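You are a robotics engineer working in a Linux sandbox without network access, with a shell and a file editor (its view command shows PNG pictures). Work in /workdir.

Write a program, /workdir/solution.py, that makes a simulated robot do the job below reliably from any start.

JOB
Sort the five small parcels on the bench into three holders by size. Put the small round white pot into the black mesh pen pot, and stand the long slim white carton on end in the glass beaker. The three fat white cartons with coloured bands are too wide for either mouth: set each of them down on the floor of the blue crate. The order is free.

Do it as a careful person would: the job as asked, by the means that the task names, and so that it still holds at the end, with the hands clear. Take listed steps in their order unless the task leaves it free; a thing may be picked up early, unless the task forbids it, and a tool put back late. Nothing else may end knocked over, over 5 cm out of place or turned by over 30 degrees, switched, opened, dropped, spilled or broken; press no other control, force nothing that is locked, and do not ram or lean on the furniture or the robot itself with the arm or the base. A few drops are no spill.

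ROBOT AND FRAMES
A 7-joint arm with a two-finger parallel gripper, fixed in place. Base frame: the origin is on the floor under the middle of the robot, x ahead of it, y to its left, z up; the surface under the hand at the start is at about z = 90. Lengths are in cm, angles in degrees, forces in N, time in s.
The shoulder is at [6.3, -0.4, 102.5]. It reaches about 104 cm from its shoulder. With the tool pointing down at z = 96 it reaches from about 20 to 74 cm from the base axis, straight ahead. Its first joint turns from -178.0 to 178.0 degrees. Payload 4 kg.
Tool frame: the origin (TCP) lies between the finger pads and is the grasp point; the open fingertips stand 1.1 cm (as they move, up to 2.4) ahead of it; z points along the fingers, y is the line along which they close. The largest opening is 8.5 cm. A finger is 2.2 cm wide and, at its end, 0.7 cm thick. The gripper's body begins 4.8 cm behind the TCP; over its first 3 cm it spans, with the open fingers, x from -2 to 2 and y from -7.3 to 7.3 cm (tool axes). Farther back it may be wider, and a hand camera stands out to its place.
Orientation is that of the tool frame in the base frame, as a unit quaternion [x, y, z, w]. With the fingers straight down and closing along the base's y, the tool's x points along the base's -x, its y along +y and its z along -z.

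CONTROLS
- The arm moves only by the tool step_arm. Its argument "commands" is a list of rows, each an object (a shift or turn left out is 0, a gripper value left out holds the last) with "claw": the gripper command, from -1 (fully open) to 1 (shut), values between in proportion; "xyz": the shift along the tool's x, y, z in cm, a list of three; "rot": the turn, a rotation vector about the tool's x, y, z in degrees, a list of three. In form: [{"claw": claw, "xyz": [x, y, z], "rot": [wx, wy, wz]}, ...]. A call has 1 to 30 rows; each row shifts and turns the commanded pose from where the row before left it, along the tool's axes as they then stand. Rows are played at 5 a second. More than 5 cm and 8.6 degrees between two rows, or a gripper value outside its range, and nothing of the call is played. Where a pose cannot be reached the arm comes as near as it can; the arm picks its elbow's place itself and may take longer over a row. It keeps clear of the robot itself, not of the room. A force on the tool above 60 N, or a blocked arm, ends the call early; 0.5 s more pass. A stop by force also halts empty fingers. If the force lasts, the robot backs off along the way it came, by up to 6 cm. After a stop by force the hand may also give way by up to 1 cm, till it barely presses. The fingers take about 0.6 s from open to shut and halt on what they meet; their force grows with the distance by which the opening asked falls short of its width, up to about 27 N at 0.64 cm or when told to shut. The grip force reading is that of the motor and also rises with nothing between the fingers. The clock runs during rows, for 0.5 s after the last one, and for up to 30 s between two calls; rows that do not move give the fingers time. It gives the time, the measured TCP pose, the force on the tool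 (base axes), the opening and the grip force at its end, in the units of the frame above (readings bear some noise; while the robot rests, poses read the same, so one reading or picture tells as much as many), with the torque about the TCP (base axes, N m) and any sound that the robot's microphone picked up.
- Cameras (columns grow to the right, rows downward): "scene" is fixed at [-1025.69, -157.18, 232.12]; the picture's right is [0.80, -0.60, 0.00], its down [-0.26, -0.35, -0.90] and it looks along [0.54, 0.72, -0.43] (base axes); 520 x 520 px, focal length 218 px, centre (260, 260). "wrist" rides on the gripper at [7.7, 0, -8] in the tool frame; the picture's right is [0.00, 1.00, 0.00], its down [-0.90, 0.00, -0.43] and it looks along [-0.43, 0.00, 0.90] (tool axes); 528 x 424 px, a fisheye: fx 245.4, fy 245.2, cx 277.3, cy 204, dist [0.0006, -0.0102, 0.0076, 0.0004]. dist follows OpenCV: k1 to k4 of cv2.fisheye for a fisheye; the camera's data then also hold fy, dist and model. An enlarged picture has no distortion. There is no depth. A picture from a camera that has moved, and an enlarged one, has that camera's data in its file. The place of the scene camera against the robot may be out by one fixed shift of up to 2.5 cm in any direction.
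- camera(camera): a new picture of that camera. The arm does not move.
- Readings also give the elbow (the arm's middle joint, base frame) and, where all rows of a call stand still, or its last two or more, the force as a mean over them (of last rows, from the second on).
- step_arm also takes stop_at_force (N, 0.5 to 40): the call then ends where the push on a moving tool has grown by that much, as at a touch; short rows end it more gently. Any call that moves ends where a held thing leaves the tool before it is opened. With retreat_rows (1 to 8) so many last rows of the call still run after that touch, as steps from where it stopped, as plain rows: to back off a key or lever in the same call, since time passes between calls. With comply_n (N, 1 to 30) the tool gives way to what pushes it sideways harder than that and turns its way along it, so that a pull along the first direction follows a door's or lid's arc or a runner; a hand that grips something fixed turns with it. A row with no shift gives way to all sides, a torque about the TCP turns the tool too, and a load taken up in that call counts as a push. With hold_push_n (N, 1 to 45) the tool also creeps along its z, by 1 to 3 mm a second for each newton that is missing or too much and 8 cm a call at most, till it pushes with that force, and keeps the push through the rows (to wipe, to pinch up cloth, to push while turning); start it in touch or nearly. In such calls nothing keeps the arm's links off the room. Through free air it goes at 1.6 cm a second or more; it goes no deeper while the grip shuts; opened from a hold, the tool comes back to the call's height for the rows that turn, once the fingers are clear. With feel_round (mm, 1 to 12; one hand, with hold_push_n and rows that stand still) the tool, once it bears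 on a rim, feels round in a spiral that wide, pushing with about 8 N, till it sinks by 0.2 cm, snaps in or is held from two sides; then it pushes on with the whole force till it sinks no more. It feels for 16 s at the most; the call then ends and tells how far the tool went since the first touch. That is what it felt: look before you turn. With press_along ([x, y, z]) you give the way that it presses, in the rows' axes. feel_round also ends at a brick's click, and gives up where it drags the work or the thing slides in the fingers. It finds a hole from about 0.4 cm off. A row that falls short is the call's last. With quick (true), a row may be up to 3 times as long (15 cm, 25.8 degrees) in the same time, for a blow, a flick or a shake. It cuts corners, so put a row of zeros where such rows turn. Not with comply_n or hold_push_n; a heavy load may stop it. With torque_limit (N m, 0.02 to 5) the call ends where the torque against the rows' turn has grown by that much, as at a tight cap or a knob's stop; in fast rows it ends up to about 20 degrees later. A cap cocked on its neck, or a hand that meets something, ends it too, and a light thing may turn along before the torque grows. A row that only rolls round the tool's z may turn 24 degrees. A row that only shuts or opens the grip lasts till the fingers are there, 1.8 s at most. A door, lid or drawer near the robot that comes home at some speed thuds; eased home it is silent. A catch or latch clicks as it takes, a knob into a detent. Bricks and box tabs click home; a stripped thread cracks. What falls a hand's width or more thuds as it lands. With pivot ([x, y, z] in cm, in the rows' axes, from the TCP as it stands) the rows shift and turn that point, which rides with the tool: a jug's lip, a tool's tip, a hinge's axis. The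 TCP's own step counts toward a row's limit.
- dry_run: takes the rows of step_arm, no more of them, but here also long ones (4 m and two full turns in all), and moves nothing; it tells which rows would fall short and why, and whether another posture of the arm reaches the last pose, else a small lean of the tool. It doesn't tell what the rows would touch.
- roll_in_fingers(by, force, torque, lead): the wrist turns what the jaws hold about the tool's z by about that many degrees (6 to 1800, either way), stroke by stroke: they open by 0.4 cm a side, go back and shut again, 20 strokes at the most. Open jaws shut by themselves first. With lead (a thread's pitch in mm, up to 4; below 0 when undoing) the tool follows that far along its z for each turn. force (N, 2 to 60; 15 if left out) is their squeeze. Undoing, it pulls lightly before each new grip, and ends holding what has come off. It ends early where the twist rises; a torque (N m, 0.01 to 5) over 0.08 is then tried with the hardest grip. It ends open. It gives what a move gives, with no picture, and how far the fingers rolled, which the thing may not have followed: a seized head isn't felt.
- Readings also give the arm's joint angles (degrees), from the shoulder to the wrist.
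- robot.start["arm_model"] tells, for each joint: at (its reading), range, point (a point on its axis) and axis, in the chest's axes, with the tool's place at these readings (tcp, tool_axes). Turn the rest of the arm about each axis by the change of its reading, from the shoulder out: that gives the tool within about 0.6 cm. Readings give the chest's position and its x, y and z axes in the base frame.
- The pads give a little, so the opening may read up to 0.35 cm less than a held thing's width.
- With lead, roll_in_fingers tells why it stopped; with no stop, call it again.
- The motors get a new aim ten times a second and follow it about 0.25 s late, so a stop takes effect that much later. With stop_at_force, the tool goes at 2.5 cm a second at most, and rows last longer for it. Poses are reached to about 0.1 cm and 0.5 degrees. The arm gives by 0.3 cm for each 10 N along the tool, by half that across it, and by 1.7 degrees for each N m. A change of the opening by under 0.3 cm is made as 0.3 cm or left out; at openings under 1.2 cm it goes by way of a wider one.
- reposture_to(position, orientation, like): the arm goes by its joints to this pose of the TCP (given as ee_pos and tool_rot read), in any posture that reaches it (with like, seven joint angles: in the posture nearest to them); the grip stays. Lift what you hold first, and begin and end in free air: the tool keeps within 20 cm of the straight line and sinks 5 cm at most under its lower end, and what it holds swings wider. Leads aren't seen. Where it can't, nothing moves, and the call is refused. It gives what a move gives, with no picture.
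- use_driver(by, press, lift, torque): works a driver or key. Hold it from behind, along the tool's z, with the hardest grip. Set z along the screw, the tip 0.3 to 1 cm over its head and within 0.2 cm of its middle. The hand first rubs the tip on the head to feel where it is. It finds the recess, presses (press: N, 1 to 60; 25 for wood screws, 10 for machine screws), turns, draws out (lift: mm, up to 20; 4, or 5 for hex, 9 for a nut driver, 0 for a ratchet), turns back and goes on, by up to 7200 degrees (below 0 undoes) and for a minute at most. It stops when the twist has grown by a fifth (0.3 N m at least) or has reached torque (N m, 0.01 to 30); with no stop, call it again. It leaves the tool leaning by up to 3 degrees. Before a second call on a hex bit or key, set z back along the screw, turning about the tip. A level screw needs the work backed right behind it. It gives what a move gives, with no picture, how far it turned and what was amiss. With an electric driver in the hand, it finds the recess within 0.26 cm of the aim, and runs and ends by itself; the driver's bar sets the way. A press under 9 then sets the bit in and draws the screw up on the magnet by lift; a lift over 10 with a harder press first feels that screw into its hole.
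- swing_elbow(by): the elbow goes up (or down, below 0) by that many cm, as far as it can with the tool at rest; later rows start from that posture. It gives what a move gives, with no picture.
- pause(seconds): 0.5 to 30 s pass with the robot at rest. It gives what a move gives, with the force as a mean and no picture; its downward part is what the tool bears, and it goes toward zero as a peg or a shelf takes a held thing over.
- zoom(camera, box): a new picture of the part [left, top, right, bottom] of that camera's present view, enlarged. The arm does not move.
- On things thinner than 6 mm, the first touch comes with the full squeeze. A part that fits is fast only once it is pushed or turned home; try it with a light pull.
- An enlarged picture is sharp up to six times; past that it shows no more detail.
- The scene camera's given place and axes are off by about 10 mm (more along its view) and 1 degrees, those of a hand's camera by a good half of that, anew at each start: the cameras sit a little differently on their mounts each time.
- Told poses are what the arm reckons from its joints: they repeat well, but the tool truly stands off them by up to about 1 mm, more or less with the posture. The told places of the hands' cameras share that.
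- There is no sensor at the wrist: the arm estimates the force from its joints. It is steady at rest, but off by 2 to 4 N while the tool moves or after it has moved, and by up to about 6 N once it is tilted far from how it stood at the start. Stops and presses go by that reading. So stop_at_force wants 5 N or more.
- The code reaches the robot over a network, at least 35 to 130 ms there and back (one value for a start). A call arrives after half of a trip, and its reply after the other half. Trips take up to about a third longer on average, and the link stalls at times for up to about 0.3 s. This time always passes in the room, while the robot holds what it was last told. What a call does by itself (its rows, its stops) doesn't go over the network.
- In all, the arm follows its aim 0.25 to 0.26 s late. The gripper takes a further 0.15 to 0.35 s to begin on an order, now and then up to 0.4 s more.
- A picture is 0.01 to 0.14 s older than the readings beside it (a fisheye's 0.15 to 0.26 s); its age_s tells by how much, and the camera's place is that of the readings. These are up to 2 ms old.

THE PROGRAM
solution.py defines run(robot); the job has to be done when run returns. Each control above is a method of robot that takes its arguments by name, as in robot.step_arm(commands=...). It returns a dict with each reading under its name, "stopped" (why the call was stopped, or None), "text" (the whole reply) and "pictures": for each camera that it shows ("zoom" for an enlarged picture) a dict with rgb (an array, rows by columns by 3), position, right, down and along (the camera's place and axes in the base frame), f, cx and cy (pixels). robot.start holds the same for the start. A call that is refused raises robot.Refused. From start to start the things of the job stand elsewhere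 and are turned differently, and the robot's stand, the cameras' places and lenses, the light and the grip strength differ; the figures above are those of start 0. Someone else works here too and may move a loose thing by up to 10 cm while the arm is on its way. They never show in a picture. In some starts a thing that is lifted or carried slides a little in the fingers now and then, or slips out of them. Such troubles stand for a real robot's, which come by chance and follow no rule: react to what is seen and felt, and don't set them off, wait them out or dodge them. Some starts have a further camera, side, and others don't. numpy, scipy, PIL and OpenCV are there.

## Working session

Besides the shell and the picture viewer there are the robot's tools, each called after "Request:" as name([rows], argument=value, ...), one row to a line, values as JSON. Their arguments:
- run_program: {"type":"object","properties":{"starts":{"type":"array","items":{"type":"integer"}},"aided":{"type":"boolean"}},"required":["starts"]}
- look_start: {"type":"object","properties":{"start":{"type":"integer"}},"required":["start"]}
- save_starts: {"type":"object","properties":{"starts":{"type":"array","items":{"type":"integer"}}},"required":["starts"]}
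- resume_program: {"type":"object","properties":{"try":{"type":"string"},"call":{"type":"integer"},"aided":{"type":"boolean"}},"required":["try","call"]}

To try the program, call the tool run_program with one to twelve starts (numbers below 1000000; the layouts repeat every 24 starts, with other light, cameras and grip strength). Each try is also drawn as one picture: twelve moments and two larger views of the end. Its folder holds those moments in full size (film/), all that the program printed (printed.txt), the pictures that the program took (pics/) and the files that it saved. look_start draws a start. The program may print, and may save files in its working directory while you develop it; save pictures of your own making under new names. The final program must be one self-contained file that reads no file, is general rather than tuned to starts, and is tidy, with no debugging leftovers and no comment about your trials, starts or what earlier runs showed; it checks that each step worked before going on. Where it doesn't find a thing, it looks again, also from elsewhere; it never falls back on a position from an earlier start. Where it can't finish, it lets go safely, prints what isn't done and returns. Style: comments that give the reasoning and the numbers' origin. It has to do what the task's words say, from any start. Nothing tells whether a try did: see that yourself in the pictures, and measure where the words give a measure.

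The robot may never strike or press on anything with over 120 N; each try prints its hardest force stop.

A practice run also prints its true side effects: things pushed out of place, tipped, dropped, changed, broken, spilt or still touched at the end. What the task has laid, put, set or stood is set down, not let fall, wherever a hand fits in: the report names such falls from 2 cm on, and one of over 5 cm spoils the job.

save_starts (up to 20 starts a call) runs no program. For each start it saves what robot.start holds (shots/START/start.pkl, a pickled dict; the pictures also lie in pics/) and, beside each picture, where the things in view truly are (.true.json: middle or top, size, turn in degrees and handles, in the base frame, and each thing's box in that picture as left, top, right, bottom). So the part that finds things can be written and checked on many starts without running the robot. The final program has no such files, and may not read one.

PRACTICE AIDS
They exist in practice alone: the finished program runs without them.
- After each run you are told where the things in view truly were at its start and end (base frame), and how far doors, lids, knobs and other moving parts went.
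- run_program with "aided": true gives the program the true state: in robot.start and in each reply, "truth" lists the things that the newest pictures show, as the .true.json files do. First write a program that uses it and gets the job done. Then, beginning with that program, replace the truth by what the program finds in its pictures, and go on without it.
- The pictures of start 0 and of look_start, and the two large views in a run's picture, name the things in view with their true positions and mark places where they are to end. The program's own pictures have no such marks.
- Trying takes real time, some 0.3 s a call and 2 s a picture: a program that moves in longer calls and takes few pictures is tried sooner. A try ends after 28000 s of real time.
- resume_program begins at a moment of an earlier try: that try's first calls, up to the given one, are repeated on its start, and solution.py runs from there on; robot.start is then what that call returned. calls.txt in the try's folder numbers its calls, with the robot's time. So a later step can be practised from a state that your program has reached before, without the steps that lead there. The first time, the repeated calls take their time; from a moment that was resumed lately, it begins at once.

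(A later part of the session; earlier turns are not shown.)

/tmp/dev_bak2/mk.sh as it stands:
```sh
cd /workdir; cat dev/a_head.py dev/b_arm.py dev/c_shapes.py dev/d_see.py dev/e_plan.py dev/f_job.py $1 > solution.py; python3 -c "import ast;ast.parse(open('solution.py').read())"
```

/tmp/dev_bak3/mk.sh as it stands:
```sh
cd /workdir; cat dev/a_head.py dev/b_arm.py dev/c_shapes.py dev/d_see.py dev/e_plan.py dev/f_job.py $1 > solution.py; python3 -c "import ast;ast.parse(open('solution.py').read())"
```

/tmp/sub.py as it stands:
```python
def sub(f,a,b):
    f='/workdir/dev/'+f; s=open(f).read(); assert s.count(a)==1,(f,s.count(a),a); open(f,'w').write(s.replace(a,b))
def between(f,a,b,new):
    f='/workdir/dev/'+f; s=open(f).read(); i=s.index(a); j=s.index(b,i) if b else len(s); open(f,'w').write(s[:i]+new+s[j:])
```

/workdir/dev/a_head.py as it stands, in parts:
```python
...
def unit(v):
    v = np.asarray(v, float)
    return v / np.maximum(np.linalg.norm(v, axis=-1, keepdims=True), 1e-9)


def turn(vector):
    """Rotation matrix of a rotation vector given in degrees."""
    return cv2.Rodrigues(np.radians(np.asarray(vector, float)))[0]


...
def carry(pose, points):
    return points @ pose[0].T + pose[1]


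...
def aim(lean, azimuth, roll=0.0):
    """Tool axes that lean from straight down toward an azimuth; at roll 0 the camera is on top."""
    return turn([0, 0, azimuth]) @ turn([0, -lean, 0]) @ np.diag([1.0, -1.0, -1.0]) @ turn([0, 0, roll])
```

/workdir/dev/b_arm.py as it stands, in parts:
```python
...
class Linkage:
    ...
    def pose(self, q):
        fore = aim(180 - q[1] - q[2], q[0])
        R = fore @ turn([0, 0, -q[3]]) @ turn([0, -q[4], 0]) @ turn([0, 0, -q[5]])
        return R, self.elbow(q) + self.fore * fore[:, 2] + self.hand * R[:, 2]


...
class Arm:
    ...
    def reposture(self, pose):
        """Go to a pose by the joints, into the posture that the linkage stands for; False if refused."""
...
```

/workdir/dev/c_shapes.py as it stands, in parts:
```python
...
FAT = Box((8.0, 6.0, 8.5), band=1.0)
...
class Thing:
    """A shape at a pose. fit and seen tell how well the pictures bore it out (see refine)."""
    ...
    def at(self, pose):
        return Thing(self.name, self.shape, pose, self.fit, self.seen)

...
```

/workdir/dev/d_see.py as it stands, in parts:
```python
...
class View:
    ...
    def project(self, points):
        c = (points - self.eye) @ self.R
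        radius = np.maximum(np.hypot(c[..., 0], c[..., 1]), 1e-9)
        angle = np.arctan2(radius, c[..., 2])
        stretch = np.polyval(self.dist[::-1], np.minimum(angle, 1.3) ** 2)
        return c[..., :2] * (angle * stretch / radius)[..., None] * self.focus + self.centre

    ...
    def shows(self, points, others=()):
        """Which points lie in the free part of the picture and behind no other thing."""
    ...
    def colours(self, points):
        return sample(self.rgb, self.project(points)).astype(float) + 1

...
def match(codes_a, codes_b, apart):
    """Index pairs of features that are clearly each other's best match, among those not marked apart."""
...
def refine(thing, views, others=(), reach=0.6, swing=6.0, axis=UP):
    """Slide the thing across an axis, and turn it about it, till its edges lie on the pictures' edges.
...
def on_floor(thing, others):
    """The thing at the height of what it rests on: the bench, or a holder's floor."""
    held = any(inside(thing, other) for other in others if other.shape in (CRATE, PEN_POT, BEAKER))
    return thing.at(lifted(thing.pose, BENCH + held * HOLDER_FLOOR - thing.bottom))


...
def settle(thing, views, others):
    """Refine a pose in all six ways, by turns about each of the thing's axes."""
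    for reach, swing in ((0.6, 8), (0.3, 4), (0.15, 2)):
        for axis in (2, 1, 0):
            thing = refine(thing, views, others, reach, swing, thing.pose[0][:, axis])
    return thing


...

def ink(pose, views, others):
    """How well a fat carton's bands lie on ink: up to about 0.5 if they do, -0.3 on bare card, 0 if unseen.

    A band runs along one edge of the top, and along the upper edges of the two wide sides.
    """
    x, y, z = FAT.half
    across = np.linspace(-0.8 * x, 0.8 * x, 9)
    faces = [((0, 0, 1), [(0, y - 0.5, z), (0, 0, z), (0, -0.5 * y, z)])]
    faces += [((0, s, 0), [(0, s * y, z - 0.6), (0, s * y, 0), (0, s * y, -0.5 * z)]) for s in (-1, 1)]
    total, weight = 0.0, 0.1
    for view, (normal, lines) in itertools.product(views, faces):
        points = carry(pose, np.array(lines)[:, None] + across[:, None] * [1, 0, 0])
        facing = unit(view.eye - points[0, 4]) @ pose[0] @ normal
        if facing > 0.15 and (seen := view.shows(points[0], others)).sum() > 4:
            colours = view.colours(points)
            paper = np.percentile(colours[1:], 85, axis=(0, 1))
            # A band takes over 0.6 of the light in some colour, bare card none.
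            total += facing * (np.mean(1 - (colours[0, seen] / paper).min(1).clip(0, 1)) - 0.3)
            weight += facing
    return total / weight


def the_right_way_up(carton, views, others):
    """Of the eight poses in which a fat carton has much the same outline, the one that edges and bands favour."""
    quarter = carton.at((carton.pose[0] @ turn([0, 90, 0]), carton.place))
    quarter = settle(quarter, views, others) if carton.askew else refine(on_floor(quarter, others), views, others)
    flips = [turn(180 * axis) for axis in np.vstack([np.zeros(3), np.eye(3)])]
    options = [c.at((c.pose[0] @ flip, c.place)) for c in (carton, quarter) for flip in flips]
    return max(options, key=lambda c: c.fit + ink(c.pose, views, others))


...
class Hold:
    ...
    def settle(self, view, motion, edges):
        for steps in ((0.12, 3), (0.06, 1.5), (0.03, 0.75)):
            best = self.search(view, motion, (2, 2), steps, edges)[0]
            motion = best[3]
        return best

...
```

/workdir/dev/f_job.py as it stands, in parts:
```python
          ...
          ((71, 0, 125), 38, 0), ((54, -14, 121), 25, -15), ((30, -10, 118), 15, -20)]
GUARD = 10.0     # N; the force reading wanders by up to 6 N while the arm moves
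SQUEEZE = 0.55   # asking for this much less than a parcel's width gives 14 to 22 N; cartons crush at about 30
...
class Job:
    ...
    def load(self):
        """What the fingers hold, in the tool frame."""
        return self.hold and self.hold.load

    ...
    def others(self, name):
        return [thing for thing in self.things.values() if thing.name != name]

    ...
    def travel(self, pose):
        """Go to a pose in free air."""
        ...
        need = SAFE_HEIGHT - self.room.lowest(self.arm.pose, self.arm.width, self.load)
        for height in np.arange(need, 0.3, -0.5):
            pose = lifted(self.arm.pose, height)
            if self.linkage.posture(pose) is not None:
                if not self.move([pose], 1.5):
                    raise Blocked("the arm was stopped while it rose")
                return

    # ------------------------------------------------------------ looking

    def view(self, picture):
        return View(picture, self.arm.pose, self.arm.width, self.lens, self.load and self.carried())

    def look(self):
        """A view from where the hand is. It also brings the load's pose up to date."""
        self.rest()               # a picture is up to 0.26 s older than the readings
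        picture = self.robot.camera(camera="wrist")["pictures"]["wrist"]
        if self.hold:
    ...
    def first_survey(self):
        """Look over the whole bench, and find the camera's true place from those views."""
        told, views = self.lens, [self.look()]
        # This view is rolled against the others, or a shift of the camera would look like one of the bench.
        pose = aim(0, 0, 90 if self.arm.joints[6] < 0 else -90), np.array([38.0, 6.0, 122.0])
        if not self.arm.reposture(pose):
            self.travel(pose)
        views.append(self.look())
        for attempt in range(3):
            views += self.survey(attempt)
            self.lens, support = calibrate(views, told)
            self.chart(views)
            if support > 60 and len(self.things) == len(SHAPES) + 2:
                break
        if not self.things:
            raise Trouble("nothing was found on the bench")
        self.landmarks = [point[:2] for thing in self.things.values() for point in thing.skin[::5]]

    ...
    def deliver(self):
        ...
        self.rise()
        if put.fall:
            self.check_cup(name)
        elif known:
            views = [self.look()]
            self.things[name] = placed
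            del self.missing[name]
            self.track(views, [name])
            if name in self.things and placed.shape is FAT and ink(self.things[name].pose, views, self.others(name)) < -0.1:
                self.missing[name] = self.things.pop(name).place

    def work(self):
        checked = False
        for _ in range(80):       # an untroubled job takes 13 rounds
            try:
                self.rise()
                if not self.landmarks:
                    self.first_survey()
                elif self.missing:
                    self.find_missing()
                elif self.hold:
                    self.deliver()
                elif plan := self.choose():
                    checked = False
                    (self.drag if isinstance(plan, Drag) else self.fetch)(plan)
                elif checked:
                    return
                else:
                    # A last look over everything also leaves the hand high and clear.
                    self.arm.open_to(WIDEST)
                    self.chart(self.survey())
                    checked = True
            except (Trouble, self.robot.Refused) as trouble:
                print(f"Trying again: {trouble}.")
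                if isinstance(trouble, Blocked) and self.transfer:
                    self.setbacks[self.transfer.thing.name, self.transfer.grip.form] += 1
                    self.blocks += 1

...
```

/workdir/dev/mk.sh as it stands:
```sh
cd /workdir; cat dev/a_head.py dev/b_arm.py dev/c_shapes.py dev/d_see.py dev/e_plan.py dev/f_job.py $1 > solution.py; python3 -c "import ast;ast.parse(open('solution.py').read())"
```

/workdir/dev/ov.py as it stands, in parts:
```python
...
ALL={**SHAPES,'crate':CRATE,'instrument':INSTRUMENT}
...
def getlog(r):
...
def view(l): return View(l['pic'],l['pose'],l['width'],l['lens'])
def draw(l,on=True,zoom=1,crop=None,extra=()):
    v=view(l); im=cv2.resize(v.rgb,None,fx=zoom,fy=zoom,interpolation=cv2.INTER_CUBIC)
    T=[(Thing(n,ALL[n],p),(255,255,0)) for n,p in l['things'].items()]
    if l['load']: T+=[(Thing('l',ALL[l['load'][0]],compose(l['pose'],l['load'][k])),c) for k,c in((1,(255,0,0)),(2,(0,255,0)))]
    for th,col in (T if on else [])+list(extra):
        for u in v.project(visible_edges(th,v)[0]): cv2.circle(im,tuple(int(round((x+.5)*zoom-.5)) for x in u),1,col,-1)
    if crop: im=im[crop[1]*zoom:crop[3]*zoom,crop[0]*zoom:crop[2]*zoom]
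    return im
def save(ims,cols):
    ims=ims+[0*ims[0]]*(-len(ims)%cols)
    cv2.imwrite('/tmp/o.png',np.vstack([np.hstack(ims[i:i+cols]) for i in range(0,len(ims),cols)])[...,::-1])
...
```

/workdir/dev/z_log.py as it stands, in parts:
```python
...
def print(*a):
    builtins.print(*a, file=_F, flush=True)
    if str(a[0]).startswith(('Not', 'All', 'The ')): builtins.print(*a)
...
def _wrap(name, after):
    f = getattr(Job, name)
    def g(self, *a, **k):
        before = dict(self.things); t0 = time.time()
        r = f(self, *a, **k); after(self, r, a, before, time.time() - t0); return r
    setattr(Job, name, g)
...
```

```bash
cd /workdir && grep -n "MISMATCH third" -B22 runs/017_start36/trace.txt | head -26 | cut -c1-200; grep -n "MISMATCH second" -B14 runs/017_start38/trace.txt | head -16 | cut -c1-200;  grep -n "stopped on its way" -B10 -A10 runs/017_start38/trace.txt | cut -c1-250
```

```text
90-   slim carton: [68.82  4.58 92.  ] fit 0.76 seen 1.0 err [-0.08 -0.12  0.  ] up [0. 0. 1.]
91-   third fat carton: [67.38 19.03 94.25] fit 0.73 seen 1.0 err [-0.02 -0.07  0.05] up [0. 0. 1.]
92-  lower to [ 67.38  19.03 101.22] short -0.06 off [ 0.08 -0.01 -0.06] F [-1.4, -0.6, 2.9]
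93-  lower to [67.38 19.03 96.81] short 0.02 off [-0.03  0.07  0.02] F [-1.0, 1.3, 2.7]
94-  open_to 5.45 -> 5.92 f 17.3
95-  look 28 t=151 at [67.37 19.1  96.89] j [ 22.  51.  16.  41. -12.  89. -41.] w 5.92
96-  look 29 t=155 at [ 67.39  19.11 105.27] j [ 20.  54.  16.  18. -13. 108. -43.] w 5.92
97-   load like 0.99 fit 0.49 known True motion [0. 0. 0.] err [-0.11  0.01  0.01] tilt 0 [0, 90, 0]
98-  plan_put [46.22 34.05 97.31] fall 0.0 cost 0.1 0.0s
99-      SABOTAGE 1
100-      SOUND heard: thud
101-Trying again: the third fat carton slipped out.
102-  open_to 8.50 -> 8.51 f 0.0
103-  look 30 t=165 at [ 54.91  37.69 112.41] j [ 58.  42.  27.  37.   6.  96. -72.] w 8.51
104-  look 31 t=169 at [ 44.06  22.06 112.33] j [ 69.  12.  28.  85.  19.  78. -79.] w 8.51
105-  look 32 t=172 at [ 63.21  20.58 112.33] j [ 44.  34.  28.  53.   5.  82. -56.] w 8.51
106-   crate: [52.03 45.1  93.45] fit 0.56 seen 1.7 err [ 0.03  0.1  -0.05] up [0. 0. 1.]
107-   slim carton: [68.9   4.66 92.  ] fit 0.73 seen 3.0 err [-0.   -0.04  0.  ] up [0. 0. 1.]
108-   second fat carton: [40.96 18.75 93.  ] fit 0.62 seen 2.4 err [-0.14 -0.05  0.  ] up [ 0. -1. -0.]
109-   third fat carton: [59.81 22.25 94.25] fit 0.76 seen 2.9 err [-0.09 -0.05  0.05] up [ 0.  0. -1.]
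110-  STATE 10s [('lens', [41.1, 18.8, 93.0], 90)]
111-CHOOSE 0.2s ('first fat carton', [0.0, 0.0, 0.0, 3.6, 6.0, 4.2], 2.7, 8.4, 'holder')
112:  STATE MISMATCH third fat carton [59.81 22.25 94.25] 180 0.76 [59.9, 22.3, 94.2] 0
--
117-  look 34 t=183 at [ 35.71  -3.87 101.3 ] j [ 22.   1.  30. 112.  -0.  67. -19.] w 8.51
118-   first fat carton: [35.63 -3.85 94.25] fit 0.87 seen 1.0 err [-0.07 -0.05  0.05] up [0. 0. 1.]
56-  look 17 t=107 at [ 37.92  21.25 109.27] j [ 20.  10. -17.  87.   3.  83. -55.] w 5.87
57-   load like 0.99 fit 0.47 known True motion [0. 0. 0.] err [0.03 0.06 0.01] tilt 0 [0, 1, 0]
58-  plan_put [53.49 37.76 97.31] fall 0.0 cost 0.1 0.0s
59-      SABOTAGE 2
60-Trying again: the second fat carton slipped out.
61-  open_to 8.50 -> 8.51 f 0.0
62-  look 18 t=117 at [ 42.    43.18 113.07] j [ 59.  33. -11.  52.  31.  95. -88.] w 8.51
63-  look 19 t=121 at [ 34.52  25.68 113.11] j [ 51.   6. -12.  90.  26.  83. -89.] w 8.51
64-  look 20 t=124 at [ 53.4   27.94 113.02] j [ 39.  24.  -6.  66.  26.  81. -70.] w 8.51
65-   crate: [47.99 48.63 93.45] fit 0.64 seen 2.5 err [-0.01 -0.07 -0.05] up [0. 0. 1.]
66-   third fat carton: [42.14 48.54 94.75] fit 0.91 seen 2.5 err [-0.06  0.04  0.05] up [0. 0. 1.]
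67-   second fat carton: [41.56 23.44 94.25] fit 0.85 seen 2.6 err [-0.04  0.04  0.05] up [ 0.  0. -1.]
68-  STATE 10s []
69-CHOOSE 0.1s ('first fat carton', [0.0, 0.0, 0.0, 3.6, 6.0, 4.2], 3.5, 8.4, 'holder')
70:  STATE MISMATCH second fat carton [41.56 23.44 94.25] 180 0.85 [41.6, 23.4, 94.2] 0
--
342-  look 91 t=625 at [ 38.96  49.6  108.76] j [ 58.  40. -43.  76.  79.  95.  67.] w 8.01
343-   load like 0.97 fit 0.57 known True motion [-0.03  0.03  0.  ] err [-0.03 -0.01 -0.04] tilt 0 [0, 90, 0]
344-   third fat carton: [51.35 40.49 94.75] fit 1.07 seen 0.5 err [-0.05  0.09  0.05] up [0. 0. 1.]
345-  plan_put [38.91 49.56 96.75] fall 0.0 cost 0.6 0.0s
346-  lower to [38.91 49.56 96.75] short 0.02 off [-0.1   0.03  0.02] F [-1.0, 2.6, -0.1]
347-  open_to 8.50 -> 8.51 f 0.0
348-  look 92 t=637 at [ 38.87  49.58 106.2 ] j [ 58.  42. -44.  79.  80.  94.  63.] w 8.51
349-   first fat carton: [40.   49.48 94.75] fit 0.76 seen 0.8 err [0.   0.08 0.05] up [ 0. -0.  1.]
350-CHOOSE 0.2s ('second fat carton', [45.0, 0.0, -0.0, 3.0, 8.0, 4.2], 7.8, 8.5, 'holder')
351-  open_to 8.50 -> 8.51 f 0.1
352:Trying again: the arm was stopped on its way.
353-CHOOSE 0.2s ('second fat carton', [45.0, 180.0, -0.0, 3.0, 8.0, 4.2], 8.0, 8.5, 'holder')
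354-  open_to 8.50 -> 8.51 f 0.1
355-  look 93 t=652 at [ 62.87  25.97 103.9 ] j [-31.  57. -83.  83.  35.  47.  30.] w 8.51
356-   crate: [45.8  49.   93.45] fit 0.68 seen 0.8 err [-0.1   0.   -0.05] up [0. 0. 1.]
357-   second fat carton: [63.64 27.98 93.  ] fit 1.02 seen 1.0 err [-0.06  0.08  0.  ] up [ 0. -1. -0.]
358-   third fat carton: [51.31 40.44 94.75] fit 0.95 seen 0.9 err [-0.09  0.04  0.05] up [0. 0. 1.]
359-  lower to [62.91 25.93 99.  ] short 0.01 off [0.01 0.06 0.01] F [1.3, 0.0, -0.6]
360-  look 94 t=656 at [62.93 25.97 99.04] j [-31.  60. -80.  87.  40.  42.  28.] w 8.51
361-   crate: [45.75 49.02 93.45] fit 0.69 seen 0.5 err [-0.15  0.02 -0.05] up [0. 0. 1.]
362-   second fat carton: [63.64 28.02 93.  ] fit 0.97 seen 1.0 err [-0.06  0.12  0.  ] up [ 0. -1. -0.]
```

```bash
cd /workdir && grep -h "look 1 " runs/017*/trace.txt | cut -c1-120; cat > dev/t_ink.py <<'E'
exec(open('/workdir/dev/ov.py').read().split("if __name__")[0])
ims=[]
for r,idx,n in(('017_start36',(30,31,32),'third fat carton'),('017_start38',(18,19,20),'second fat carton')):
    L=getlog(r); V=[view(L[i]) for i in idx]; T={k:Thing(k,ALL[k],p) for k,p in L[idx[-1]+1]['things'].items()}; c=T.pop(n)
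    flips = [turn(180 * axis) for axis in np.vstack([np.zeros(3), np.eye(3)])]
    for f in flips:
        o=c.at((c.pose[0]@f,c.place)); print(r,o.pose[0][2],o.pose[0][:,1],'ink %.2f'%ink(o.pose,V,T.values()),'fit %.2f'%refine(o,V,T.values()).fit,[round(ink(o.pose,[v],T.values()),2) for v in V])
    for v in V:
        u=v.project(c.place).astype(int); im=cv2.copyMakeBorder(v.rgb,80,80,80,80,0)[u[1]:u[1]+160,u[0]:u[0]+160]; ims.append(cv2.resize(im,None,fx=2.5,fy=2.5,interpolation=cv2.INTER_CUBIC))
save(ims,3)
E
python3 dev/t_ink.py
```

```text
  look 1 t=5 at [ 37.96   6.02 121.99] j [  10.    3.   -1.   71.    0.  106. -101.] w 8.51
  look 1 t=8 at [ 37.99   5.96 121.98] j [ 12.   3.   2.  71.  -0. 106.  80.] w 8.51
  look 1 t=7 at [ 38.01   6.01 121.99] j [ 12.   3.   2.  71.  -0. 106.  80.] w 8.52
  look 1 t=8 at [ 38.     6.03 122.01] j [ 20.   3.  11.  71.  -0. 106.  80.] w 8.5
  look 1 t=6 at [ 38.     5.94 121.96] j [  18.    3.    8.   72.   -1.  106. -100.] w 8.53
  look 1 t=7 at [ 38.01   5.97 122.  ] j [ 16.   3.   6.  71.  -0. 106.  80.] w 8.53
  look 1 t=6 at [ 37.99   5.95 122.02] j [ 13.   3.   3.  71.  -0. 106.  80.] w 8.52
  look 1 t=7 at [ 37.97   6.03 121.99] j [  5.   3.  -6.  71.   0. 106.  79.] w 8.5
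017_start36 [ 0.  0. -1.] [-0.43 -0.9   0.  ] ink 0.29 fit 0.70 [np.float64(0.29), 0.0, 0.0]
017_start36 [ 0. -0.  1.] [ 0.43  0.9  -0.  ] ink 0.29 fit 0.76 [np.float64(0.25), np.float64(0.29), np.float64(0.28)]
017_start36 [0. 0. 1.] [-0.43 -0.9   0.  ] ink -0.10 fit 0.60 [np.float64(-0.06), np.float64(-0.13), np.float64(-0.1)]
017_start36 [ 0. -0. -1.] [ 0.43  0.9  -0.  ] ink 0.29 fit 0.70 [np.float64(0.29), 0.0, 0.0]
017_start38 [ 0.  0. -1.] [-0.04  1.    0.  ] ink 0.41 fit 0.82 [np.float64(0.41), 0.0, 0.0]
017_start38 [ 0. -0.  1.] [ 0.04 -1.   -0.  ] ink 0.20 fit 0.85 [np.float64(0.12), np.float64(0.28), 0.0]
017_start38 [0. 0. 1.] [-0.04  1.    0.  ] ink -0.20 fit 0.65 [np.float64(-0.18), np.float64(-0.17), np.float64(-0.21)]
017_start38 [ 0. -0. -1.] [ 0.04 -1.   -0.  ] ink 0.41 fit 0.82 [np.float64(0.41), 0.0, 0.0]
```

View /tmp/o.png

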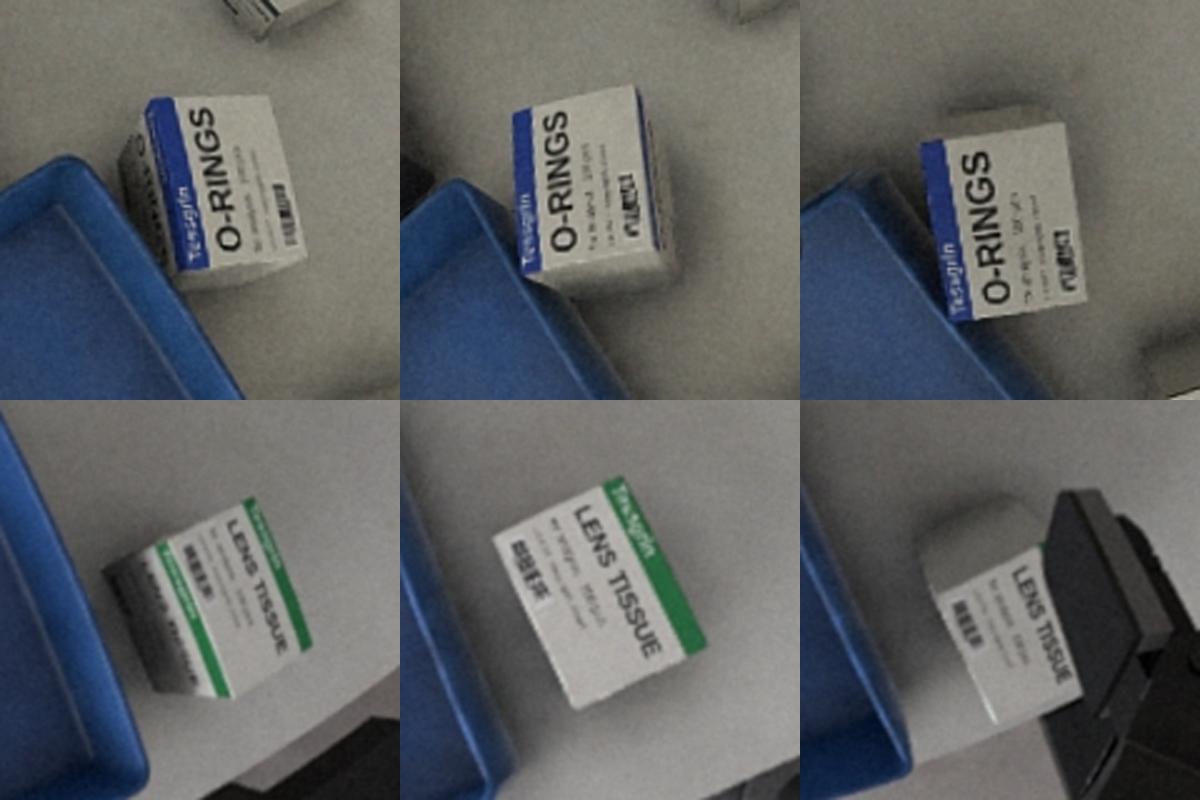

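```bash
cd /workdir && export OMP_NUM_THREADS=1 OPENBLAS_NUM_THREADS=1; cat > dev/t_ink2.py <<'E'
# collect (views, carton, others, true tilt) for all search_round triples
exec(open('/workdir/dev/ov.py').read().split("if __name__")[0])
import re
cases=[]
for d in sorted(glob.glob('/workdir/runs/01[3-7]_start*')):
    r=d.split('/')[-1]
    try: L=getlog(r)
    except Exception as e: continue
    lines=open(d+'/trace.txt').read().split('\n'); looks=[]; prev=False
    for i,l in enumerate(lines):
        m=re.match(r'  look (\d+)',l)
        if m:
            if not prev: looks=[]
            looks.append(int(m.group(1))); prev=True
        elif not l.startswith('   load') and not l.startswith('      '):
            if prev and len(looks)==3 and looks[-1]+1<len(L) and looks[0]>8 and not L[looks[0]]['load']:
                nx=L[looks[-1]+1]
                for n,p in nx['things'].items():
                    if 'fat' in n and n not in L[looks[0]]['things']:
                        tr=[v for k,v in L[looks[-1]]['truth'].items() if v.get('size')==[8,6,8.5] and np.linalg.norm(p[1]-v['centre'])<1]
                        if tr: cases.append(dict(r=r,looks=[L[j] for j in looks],n=n,things=nx['things'],truth=tr[0]))
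            prev=False
for c in cases:
    for l in c['looks']: l.pop('truth',None)
pickle.dump(cases,open('/tmp/inkcases.pkl','wb')); print(len(cases),[c['truth']['tilt'] for c in cases])
ims=[]
for c in cases:
    if c['truth']['tilt']>170:
        for l in c['looks']:
            v=view(l); u=v.project(np.array(c['truth']['centre'])).astype(int); im=cv2.copyMakeBorder(v.rgb,80,80,80,80,0)[u[1]:u[1]+160,u[0]:u[0]+160]; ims.append(cv2.resize(im,(240,240),interpolation=cv2.INTER_CUBIC))
save(ims[:12],6)
E
python3 dev/t_ink2.py
```

```text
72 [90, 90, 0, 90, 0, 90, 90, 90, 90, 90, 90, 90, 90, 90, 90, 90, 90, 180, 180, 180, 90, 90, 0, 90, 90, 90, 0, 0, 0, 0, 0, 90, 90, 0, 0, 0, 90, 90, 0, 0, 90, 0, 0, 90, 90, 90, 90, 0, 94, 91, 90, 0, 0, 90, 0, 90, 0, 90, 0, 0, 0, 90, 0, 90, 90, 0, 0, 90, 0, 0, 0, 0]
```

View /tmp/o.png

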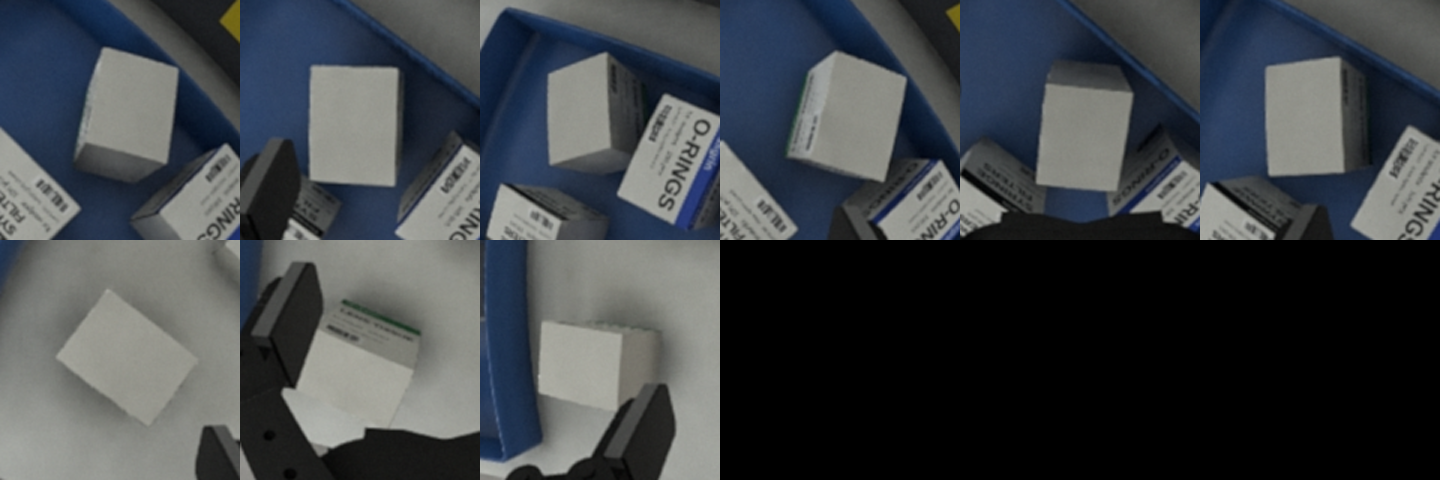

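```bash
cd /workdir && export OMP_NUM_THREADS=1 OPENBLAS_NUM_THREADS=1; cat > dev/t_ink3.py <<'E'
exec(open('/workdir/dev/ov.py').read().split("if __name__")[0])
cases=pickle.load(open('/tmp/inkcases.pkl','rb'))
def ink2(pose, views, others, P=1):
    x, y, z = FAT.half
    X,Y,Z=np.eye(3)
    # (face normal, the edge toward which the strip lies, is it a band)
    strips=[(Z,Y,1),(Y,Z,1),(-Y,Z,1)]
    total, weight = 0.0, 0.1
    axes=np.vstack([np.eye(3),-np.eye(3)])
    for view,normal,edge in itertools.product(views,axes,axes):
        if normal@edge: continue
        along=np.cross(normal,edge)
        sign=1 if any((normal==n).all() and (edge==e).all() for n,e,_ in strips) else 0
        points=(normal+edge+np.linspace(-.8,.8,9)[:,None]*along)*FAT.half-np.array([.55,1.4,1.8,2.3])[:,None,None]*edge
        points=carry(pose,points)
        facing = unit(view.eye - points[0, 4]) @ pose[0] @ normal
        if sign and facing > 0.15 and (seen := view.shows(points[0], others)).sum() > 4:
            c=view.colours(points); paper=np.percentile(c[1:],85,axis=(0,1))
            total += facing**P*(np.mean(1-(c[0,seen]/paper).min(1).clip(0,1))-.3)
    return total/len(views)
def ink3(pose, views, others):
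    x, y, z = FAT.half
    total=0.
    for view,(normal,edge) in itertools.product(views,np.array([((0,0,1),(0,1,0)),((0,1,0),(0,0,1)),((0,-1,0),(0,0,1))])):
        points=carry(pose,(normal+edge+np.linspace(-.8,.8,9)[:,None]*[1,0,0])*FAT.half-np.array([.55,1.4,1.8,2.3])[:,None,None]*edge)
        facing = unit(view.eye - points[0, 4]) @ pose[0] @ normal
        if facing > 0.15 and (seen := view.shows(points[0], others)).sum() > 4:
            c=view.colours(points); paper=np.percentile(c[1:],85,axis=(0,1))
            total += facing*(np.mean(1-(c[0,seen]/paper).min(1).clip(0,1))-.25)
    return total
for c in cases:
    V=[view(l) for l in c['looks']]; T={k:Thing(k,ALL[k],p) for k,p in c['things'].items()}; carton=T.pop(c['n']); O=list(T.values())
    carton=refine(carton,V,O) if not carton.askew else settle(carton,V,O)
    quarter = carton.at((carton.pose[0] @ turn([0, 90, 0]), carton.place))
    quarter = settle(quarter, V, O) if carton.askew else refine(on_floor(quarter, O), V, O)
    flips = [turn(180 * axis) for axis in np.vstack([np.zeros(3), np.eye(3)])]
    opts = [k.at((k.pose[0] @ f, k.place)) for k in (carton, quarter) for f in flips]
    out=''; bad=False; ups=[]
    for f in(ink,lambda *a:.6*ink3(*a),ink3):
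        s=np.array([o.fit+f(o.pose,V,O) for o in opts]); b=opts[s.argmax()]; up=b.pose[0][:,2]; ups.append(up)
        m=s.max()-max(x for x,o in zip(s,opts) if o.pose[0][:,2]@up<.5); tilt=np.degrees(np.arccos(up[2].clip(-1,1)))
        out+=' | %3.0f m %.2f'%(tilt,m); bad|=abs(tilt-c['truth']['tilt'])>10 or m<.12
    if bad or ups[0]@ups[1]<.5: print(c['r'],c['truth']['tilt'],c['truth']['centre'][2],out,'DIFF' if ups[0]@ups[1]<.5 else '')
E
python3 dev/t_ink3.py
```

```text
013_start12 90 94.5  |  90 m 0.33 |  90 m 0.08 |  90 m 0.13 
013_start5 90 94.0  |  90 m 0.06 |  90 m 0.15 |  90 m 0.25 
015_start10 0 94.7  |   0 m 0.12 |   0 m 0.38 |   0 m 0.63 
015_start11 90 93.5  |  90 m 0.41 |  90 m 0.08 |  90 m 0.03 
015_start8 90 94.0  | 180 m 0.01 |  90 m 0.04 |  90 m 0.09 DIFF
015_start8 90 94.0  |  90 m 0.32 |  90 m 0.10 |  90 m 0.16 
016_start20 0 94.2  |   0 m 0.09 |   0 m 0.57 |   0 m 0.96 
017_start36 0 94.2  |   0 m 0.00 |   0 m 0.64 |   0 m 1.06 
017_start38 0 94.2  | 180 m 0.21 |   0 m 0.50 |   0 m 0.83 DIFF
017_start38 0 94.7  |   0 m 0.11 |   0 m 0.41 |   0 m 0.69 
017_start46 0 94.2  |   0 m 0.08 |   0 m 0.79 |   0 m 1.31 
```

```bash
cd /workdir && export OMP_NUM_THREADS=1 OPENBLAS_NUM_THREADS=1; python3 - <<'E'
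src=open('/workdir/dev/t_ink3.py').read().split('for c in cases:')[0]; exec(src)
ims=[]
for c in cases:
  if (c['r'],c['truth']['centre'][2]) in(('015_start11',93.5),):
    V=[view(l) for l in c['looks']]; T={k:Thing(k,ALL[k],p) for k,p in c['things'].items()}; carton=T.pop(c['n']); O=list(T.values())
    carton=refine(carton,V,O)
    quarter = carton.at((carton.pose[0] @ turn([0, 90, 0]), carton.place)); quarter=refine(on_floor(quarter, O), V, O)
    flips = [turn(180 * axis) for axis in np.vstack([np.zeros(3), np.eye(3)])]
    for o in [k.at((k.pose[0] @ f, k.place)) for k in (carton, quarter) for f in flips]: print(o.pose[0][:,2],round(o.fit,2),[round(float(ink3(o.pose,[v],O)),2) for v in V])
    for l,v in zip(c['looks'],V):
        u=v.project(carton.place).astype(int); im=cv2.copyMakeBorder(draw(l,False,1,None,[(carton,(255,0,0))][:0]),80,80,80,80,0)[u[1]:u[1]+160,u[0]:u[0]+160]; ims.append(cv2.resize(im,(320,320),interpolation=cv2.INTER_CUBIC))
save(ims[:6],3)
E
```

```text
[-0.02  1.   -0.  ] 1.11 [0.36, 0.0, 0.28]
[ 0.02 -1.   -0.  ] 1.11 [-0.22, -0.22, -0.2]
[ 0.02 -1.    0.  ] 1.11 [-0.22, -0.22, -0.27]
[-0.02  1.   -0.  ] 1.11 [0.36, 0.0, 0.28]
[-1.   -0.02 -0.  ] 0.87 [0.45, 0.12, 0.34]
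[ 1.    0.02 -0.  ] 0.87 [-0.14, -0.16, -0.13]
[1.   0.02 0.  ] 0.87 [-0.14, -0.19, -0.13]
[-1.   -0.02 -0.  ] 0.87 [0.45, 0.12, 0.34]
[-0.02  1.    0.  ] 1.04 [0.34, 0.38, 0.3]
[ 0.02 -1.   -0.  ] 1.04 [-0.18, -0.19, -0.23]
[ 0.02 -1.   -0.  ] 1.04 [-0.18, -0.19, -0.27]
[-0.02  1.    0.  ] 1.04 [0.34, 0.38, 0.3]
[-1.   -0.02  0.  ] 0.76 [-0.18, -0.08, -0.09]
[ 1.    0.02 -0.  ] 0.76 [0.13, 0.15, 0.26]
[ 1.    0.02 -0.  ] 0.76 [0.13, 0.15, 0.26]
[-1.   -0.02  0.  ] 0.76 [-0.15, -0.08, -0.09]
```

View /tmp/o.png

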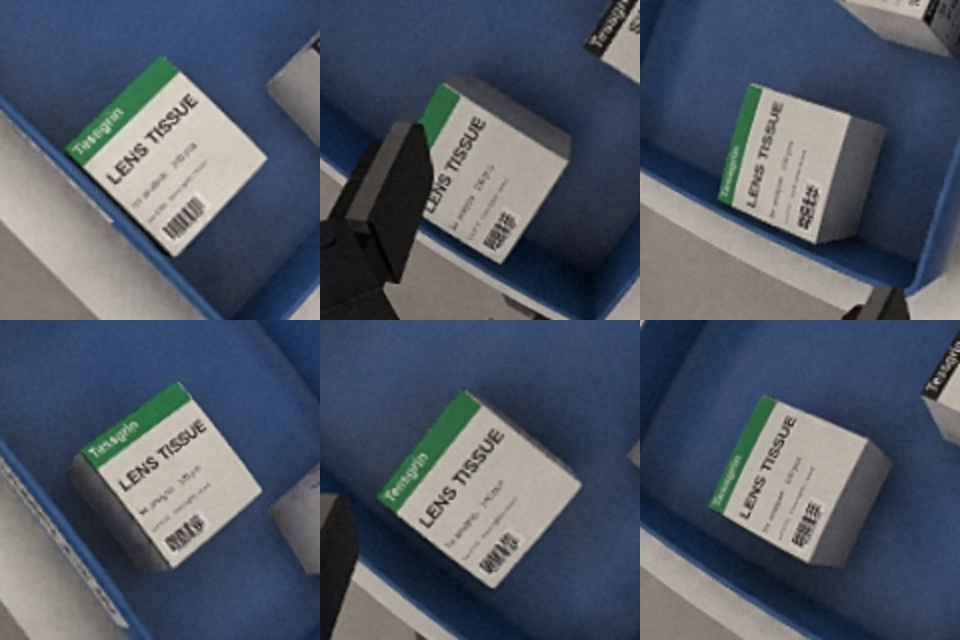

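```bash
cd /workdir && export OMP_NUM_THREADS=1 OPENBLAS_NUM_THREADS=1; python3 - <<'E'
exec(open('/tmp/sub.py').read())
between('d_see.py','def ink(pose','def the_right_way_up','''def ink(pose, views, others):
    """How well a fat carton's bands lie on ink: about 0.2 for each view if they do, -0.12 on bare card.

    A band runs along one edge of the top, and along the upper edges of the two wide sides. It is
    compared with the card just beside it, since the sides grow much darker toward their foot.
    """
    x, y, z = np.eye(3)
    total = 0.0
    for view, (normal, edge) in itertools.product(views, ((z, y), (y, z), (-y, z))):
        rim = (normal + edge + np.outer(np.linspace(-0.8, 0.8, 9), x)) * FAT.half
        band, *beside = (carry(pose, rim - inset * edge) for inset in (0.7, 1.5, 1.9, 2.4))
        facing = unit(view.eye - band[4]) @ pose[0] @ normal
        if facing > 0.15 and (seen := view.shows(band, others)).sum() > 4:
            card = np.percentile(view.colours(np.vstack(beside)), 85, axis=0)
            # A band takes over half of the light in some colour, bare card none.
            total += 0.6 * facing * (np.mean(1 - (view.colours(band[seen]) / card).min(1).clip(0, 1)) - 0.25)
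    return total


''')
sub('f_job.py','self.others(name)) < -0.1:','self.others(name)) < -0.06:')
s=open('/workdir/dev/t_ink3.py').read().replace("for f in(ink,lambda *a:.6*ink3(*a),ink3):","for f in(ink,lambda *a:.6*ink3(*a)):").replace("m<.12","m<.2"); open('/workdir/dev/t_ink3.py','w').write(s)
sub('f_job.py','''    # ------------------------------------------------------------ looking
''','''    def straighten(self):
        """The arm lets its elbow drift aside as it moves. High over the bench it can safely be brought back."""
        if abs(self.arm.joints[2]) > 35:
            with contextlib.suppress(Blocked):
                self.travel(HIGH)
            if np.linalg.norm(self.arm.pose[1] - HIGH[1]) < 5:
                self.arm.reposture(HIGH)

    # ------------------------------------------------------------ looking
''')
sub('f_job.py','''                    checked = False
                    (self.drag''','''                    checked = False
                    self.straighten()
                    (self.drag''')
sub('f_job.py','''GUARD = 10.0 ''','''HIGH = aim(0, 0), np.array([38.0, 6.0, 122.0])      # a pose with nothing near it
GUARD = 10.0 ''')
sub('f_job.py','''        pose = aim(0, 0, 90 if self.arm.joints[6] < 0 else -90), np.array([38.0, 6.0, 122.0])''','''        pose = aim(0, 0, 90 if self.arm.joints[6] < 0 else -90), HIGH[1]''')
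E
cat >> dev/z_log.py <<'E'
_wrap('straighten', lambda s, r, a, b, dt: dt > .05 and print('  STATE straightened', s.arm.joints.round()))
E
python3 dev/t_ink3.py
```

```text
013_start12 90 94.5  |  90 m 0.07 |  90 m 0.08 
013_start5 90 94.0  |  90 m 0.16 |  90 m 0.15 
015_start11 90 93.5  |  90 m 0.62 |  90 m 0.08 
015_start11 90 94.0  |  90 m 0.11 |  90 m 0.13 
015_start13 180 94.2  | 180 m 0.13 | 180 m 0.13 
015_start8 90 94.0  |  90 m 0.15 |  90 m 0.15 
015_start8 90 94.0  |  90 m 0.04 |  90 m 0.04 
015_start8 90 94.0  |  90 m 0.20 |  90 m 0.19 
015_start8 90 94.0  |  90 m 0.09 |  90 m 0.10 
016_start18 0 94.7  |   0 m 0.24 |   0 m 0.19 
017_start36 90 94.5  |  90 m 0.12 |  90 m 0.13 
017_start36 90 94.0  |  90 m 0.12 |  90 m 0.13 
017_start39 90 94.5  |  90 m 0.13 |  90 m 0.14 
017_start39 90 94.5  |  90 m 0.15 |  90 m 0.15 
017_start45 90 94.0  |  90 m 0.16 |  90 m 0.18 
```

```bash
cd /workdir && sh dev/mk.sh dev/z_log.py && python3 -c "import ast;ast.parse(open('solution.py').read())"
```

```text
(no output)
```

Request:
run_program(starts=[48,49,50,51,52,53,54,55], aided=true)

```text
start 48: the program ran to its end; ended at 510 s after 314 calls; force stops 0; side effects: none; picture: runs/018_start48/film.png
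truly, at the start (base frame, cm): weighing pot middle [65.0, -3.0, 92.6], turned -158.0 degrees; pen pot middle [86.1, 10.0, 94.9], turned 65.0 degrees; tube cap box middle [64.6, -26.4, 92.0], turned 175.0 degrees; beaker middle [87.6, -16.5, 95.5], turned 99.0 degrees; sealing ring box middle [43.3, 6.7, 94.2], turned -128.0 degrees; incoming sample crate top [38.0, 47.0, 90.5], turned 0.0 degrees; lens tissue box middle [31.5, 20.2, 94.2], turned -127.0 degrees; syringe filter box middle [26.0, -10.1, 94.2], turned 150.0 degrees; incoming sample crate middle [38.0, 47.0, 93.5], turned -90.0 degrees
truly, at the end (base frame, cm): weighing pot middle [85.4, 9.9, 93.0], turned -144.0 degrees; pen pot middle [86.3, 9.8, 94.9], turned 65.0 degrees; tube cap box middle [88.1, -16.8, 95.4], turned 78.0 degrees; beaker middle [87.6, -16.5, 95.5], turned 99.0 degrees; sealing ring box middle [32.2, 57.9, 94.7], turned 180.0 degrees; incoming sample crate top [38.0, 47.0, 90.5], turned 0.0 degrees; lens tissue box middle [32.3, 47.5, 94.7], turned -89.0 degrees; syringe filter box middle [32.2, 36.4, 94.7], turned -90.0 degrees
All five parcels are sorted.

start 49: the program ran to its end; ended at 673 s after 429 calls; force stops 0; side effects: none; picture: runs/018_start49/film.png
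truly, at the start (base frame, cm): weighing pot middle [78.4, -16.1, 92.6], turned 179.0 degrees; pen pot middle [77.7, 15.3, 94.9], turned -132.0 degrees; tube cap box middle [39.3, 0.9, 92.0], turned -87.0 degrees; beaker middle [50.0, -14.8, 95.5], turned -58.0 degrees; sealing ring box middle [50.9, 13.9, 94.2], turned 62.0 degrees; incoming sample crate top [43.5, 40.0, 90.5], turned 0.0 degrees; lens tissue box middle [36.6, 12.5, 94.2], turned -93.0 degrees; syringe filter box middle [38.0, -16.4, 94.2], turned 31.0 degrees; incoming sample crate middle [43.5, 40.0, 93.5], turned -90.0 degrees
truly, at the end (base frame, cm): weighing pot middle [78.8, 15.7, 93.0], turned -160.0 degrees; pen pot middle [77.7, 15.3, 94.9], turned -132.0 degrees; tube cap box middle [49.8, -15.4, 95.4], turned -6.0 degrees; beaker middle [50.0, -14.8, 95.5], turned -58.0 degrees; sealing ring box middle [49.3, 29.1, 94.7], turned -90.0 degrees; incoming sample crate top [43.5, 40.0, 90.5], turned 0.0 degrees; lens tissue box middle [37.7, 50.7, 94.7], turned -90.0 degrees; syringe filter box middle [49.4, 39.8, 94.7], turned 89.0 degrees
All five parcels are sorted.

start 50: the program ran to its end; ended at 368 s after 224 calls; force stops 0; side effects: none; picture: runs/018_start50/film.png
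truly, at the start (base frame, cm): weighing pot middle [52.0, -5.7, 92.6], turned -171.0 degrees; pen pot middle [67.3, 23.2, 94.9], turned -101.0 degrees; tube cap box middle [36.6, -14.9, 92.0], turned -38.0 degrees; beaker middle [71.7, 8.5, 95.5], turned 19.0 degrees; sealing ring box middle [39.8, 33.1, 94.2], turned -138.0 degrees; incoming sample crate top [43.0, 59.8, 90.5], turned 0.0 degrees; lens tissue box middle [47.8, 21.2, 94.2], turned -158.0 degrees; syringe filter box middle [39.0, 8.5, 94.2], turned 6.0 degrees
truly, at the end (base frame, cm): weighing pot middle [67.9, 23.6, 93.0], turned -141.0 degrees; pen pot middle [67.3, 23.2, 94.9], turned -101.0 degrees; tube cap box middle [73.4, 8.4, 95.4], turned -73.0 degrees; beaker middle [72.2, 8.2, 95.5], turned 18.0 degrees; sealing ring box middle [37.1, 49.6, 94.7], turned -91.0 degrees; incoming sample crate top [43.0, 59.8, 90.5], turned 0.0 degrees; lens tissue box middle [37.3, 60.4, 94.7], turned -89.0 degrees; syringe filter box middle [49.0, 71.1, 94.7], turned -90.0 degrees
All five parcels are sorted.

start 51: the program ran to its end; ended at 541 s after 357 calls; force stops 0; side effects: salt pot on the floor; picture: runs/018_start51/film.png
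truly, at the start (base frame, cm): weighing pot middle [49.1, 9.3, 92.6], turned -84.0 degrees; pen pot middle [61.6, 26.9, 94.9], turned 27.0 degrees; tube cap box middle [34.8, -15.6, 92.0], turned -65.0 degrees; beaker middle [63.2, 7.8, 95.5], turned 30.0 degrees; sealing ring box middle [44.3, 20.9, 94.2], turned -65.0 degrees; incoming sample crate top [40.4, 45.0, 90.5], turned 0.0 degrees; lens tissue box middle [33.5, 16.0, 94.2], turned 72.0 degrees; syringe filter box middle [46.9, -1.0, 94.2], turned 25.0 degrees; incoming sample crate middle [40.4, 45.0, 93.5], turned -90.0 degrees
truly, at the end (base frame, cm): pen pot middle [61.6, 26.9, 94.9], turned 27.0 degrees; tube cap box middle [63.3, 7.1, 95.4], turned 100.0 degrees; beaker middle [63.2, 7.8, 95.5], turned 30.0 degrees; sealing ring box middle [34.7, 34.2, 94.7], turned -90.0 degrees; incoming sample crate top [40.4, 45.0, 90.5], turned 0.0 degrees; lens tissue box middle [34.6, 45.0, 94.7], turned 90.0 degrees; syringe filter box middle [46.5, 34.6, 94.7], turned 0.0 degrees
truly, parts that move: third bench unit top drawer slides from 0 (shut) to 380 (open) mm: 0 at the start, 0 to 0 on the way, 0 at the end
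The pot cannot be found.
Not done: pot

start 52: the program ran to its end; ended at 621 s after 495 calls; force stops 0; side effects: none; picture: runs/018_start52/film.png
truly, at the start (base frame, cm): weighing pot middle [65.0, -8.2, 92.6], turned -178.0 degrees; pen pot middle [85.1, 5.2, 94.9], turned 53.0 degrees; tube cap box middle [25.0, -23.8, 92.0], turned -16.0 degrees; beaker middle [81.7, -7.6, 95.5], turned -106.0 degrees; sealing ring box middle [54.1, 9.4, 94.2], turned 122.0 degrees; incoming sample crate top [38.0, 38.7, 90.5], turned 0.0 degrees; lens tissue box middle [24.0, 8.7, 94.2], turned 118.0 degrees; syringe filter box middle [43.0, -6.8, 94.2], turned 51.0 degrees; incoming sample crate middle [38.0, 38.7, 93.5], turned -90.0 degrees
truly, at the end (base frame, cm): weighing pot middle [65.0, -8.2, 92.6], turned -178.0 degrees; pen pot middle [85.1, 5.2, 94.9], turned 53.0 degrees; tube cap box middle [25.0, -23.8, 92.0], turned -16.0 degrees; beaker middle [81.7, -7.6, 95.5], turned -106.0 degrees; sealing ring box middle [54.1, 9.4, 94.2], turned 122.0 degrees; incoming sample crate top [38.0, 38.7, 90.5], turned 0.0 degrees; lens tissue box middle [29.6, 2.2, 94.2], turned 121.0 degrees; syringe filter box middle [43.0, -6.8, 94.2], turned 51.0 degrees; incoming sample crate middle [38.0, 38.7, 93.5], turned -90.0 degrees
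Not done: first fat carton, second fat carton, third fat carton, pot, slim carton

start 53: the program ran to its end; ended at 571 s after 375 calls; force stops 0; side effects: none; picture: runs/018_start53/film.png
truly, at the start (base frame, cm): weighing pot middle [54.9, 5.8, 92.6], turned 46.0 degrees; pen pot middle [85.7, 2.4, 94.9], turned -157.0 degrees; tube cap box middle [55.4, -8.0, 92.0], turned -65.0 degrees; beaker middle [70.9, 3.3, 95.5], turned -37.0 degrees; sealing ring box middle [47.7, 26.3, 94.2], turned -124.0 degrees; incoming sample crate top [43.0, 51.7, 90.5], turned 0.0 degrees; lens tissue box middle [32.6, 19.2, 94.2], turned -152.0 degrees; syringe filter box middle [34.4, -1.7, 94.2], turned 47.0 degrees
truly, at the end (base frame, cm): weighing pot middle [86.4, 2.3, 93.0], turned -49.0 degrees; pen pot middle [85.7, 2.4, 94.9], turned -157.0 degrees; tube cap box middle [71.5, 2.5, 95.4], turned 90.0 degrees; beaker middle [70.6, 2.4, 95.5], turned -46.0 degrees; sealing ring box middle [38.0, 52.1, 94.7], turned -90.0 degrees; incoming sample crate top [43.0, 51.7, 90.5], turned 0.0 degrees; lens tissue box middle [49.2, 51.8, 94.7], turned -91.0 degrees; syringe filter box middle [37.8, 41.1, 94.7], turned 90.0 degrees
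All five parcels are sorted.

start 54: the program ran to its end; ended at 538 s after 337 calls; force stops 0; side effects: none; picture: runs/018_start54/film.png
truly, at the start (base frame, cm): weighing pot middle [49.1, 38.8, 92.6], turned 3.0 degrees; pen pot middle [59.1, 21.7, 94.9], turned -127.0 degrees; tube cap box middle [36.0, -3.8, 92.0], turned 62.0 degrees; beaker middle [69.2, -5.6, 95.5], turned 12.0 degrees; sealing ring box middle [61.1, 38.0, 94.2], turned -57.0 degrees; incoming sample crate top [48.0, 62.6, 90.5], turned 0.0 degrees; lens tissue box middle [32.2, 22.7, 94.2], turned -89.0 degrees; syringe filter box middle [43.8, 22.7, 94.2], turned -87.0 degrees
truly, at the end (base frame, cm): weighing pot middle [59.6, 21.8, 93.0], turned -24.0 degrees; pen pot middle [59.1, 21.7, 94.9], turned -127.0 degrees; tube cap box middle [68.9, -5.5, 95.4], turned -2.0 degrees; beaker middle [69.2, -5.6, 95.5], turned 12.0 degrees; sealing ring box middle [54.0, 52.0, 94.7], turned -45.0 degrees; incoming sample crate top [48.0, 62.6, 90.5], turned 0.0 degrees; lens tissue box middle [42.4, 62.8, 94.7], turned -90.0 degrees; syringe filter box middle [42.4, 52.1, 94.7], turned -90.0 degrees
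All five parcels are sorted.

start 55: the program ran to its end; ended at 1791 s after 1017 calls; force stops 0; side effects: none; picture: runs/018_start55/film.png
truly, at the start (base frame, cm): weighing pot middle [44.5, -3.3, 92.6], turned 43.0 degrees; pen pot middle [68.3, 9.5, 94.9], turned -49.0 degrees; tube cap box middle [63.8, -8.9, 92.0], turned -33.0 degrees; beaker middle [87.1, -17.6, 95.5], turned -23.0 degrees; sealing ring box middle [41.6, 7.4, 94.2], turned -97.0 degrees; incoming sample crate top [43.8, 35.0, 90.5], turned 0.0 degrees; lens tissue box middle [29.6, 9.8, 94.2], turned 124.0 degrees; syringe filter box middle [28.7, -10.6, 94.2], turned 124.0 degrees; incoming sample crate middle [43.8, 35.0, 93.5], turned -90.0 degrees; spare detector middle [76.9, 40.0, 105.0], turned -90.0 degrees
truly, at the end (base frame, cm): weighing pot middle [61.1, -5.2, 92.4], turned 58.0 degrees; pen pot middle [68.3, 9.5, 94.9], turned -49.0 degrees; tube cap box middle [64.1, -9.2, 92.0], turned -37.0 degrees; beaker middle [87.1, -17.6, 95.5], turned -23.0 degrees; sealing ring box middle [38.1, 24.2, 94.7], turned 180.0 degrees; incoming sample crate top [43.8, 35.0, 90.5], turned 0.0 degrees; lens tissue box middle [38.2, 45.6, 94.7], turned -90.0 degrees; syringe filter box middle [38.1, 34.6, 94.7], turned -90.0 degrees
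truly, parts that move: third bench unit top drawer slides from 0 (shut) to 380 (open) mm: 0 at the start, 0 to 0 on the way, 0 at the end
Not done: pot, slim carton
```

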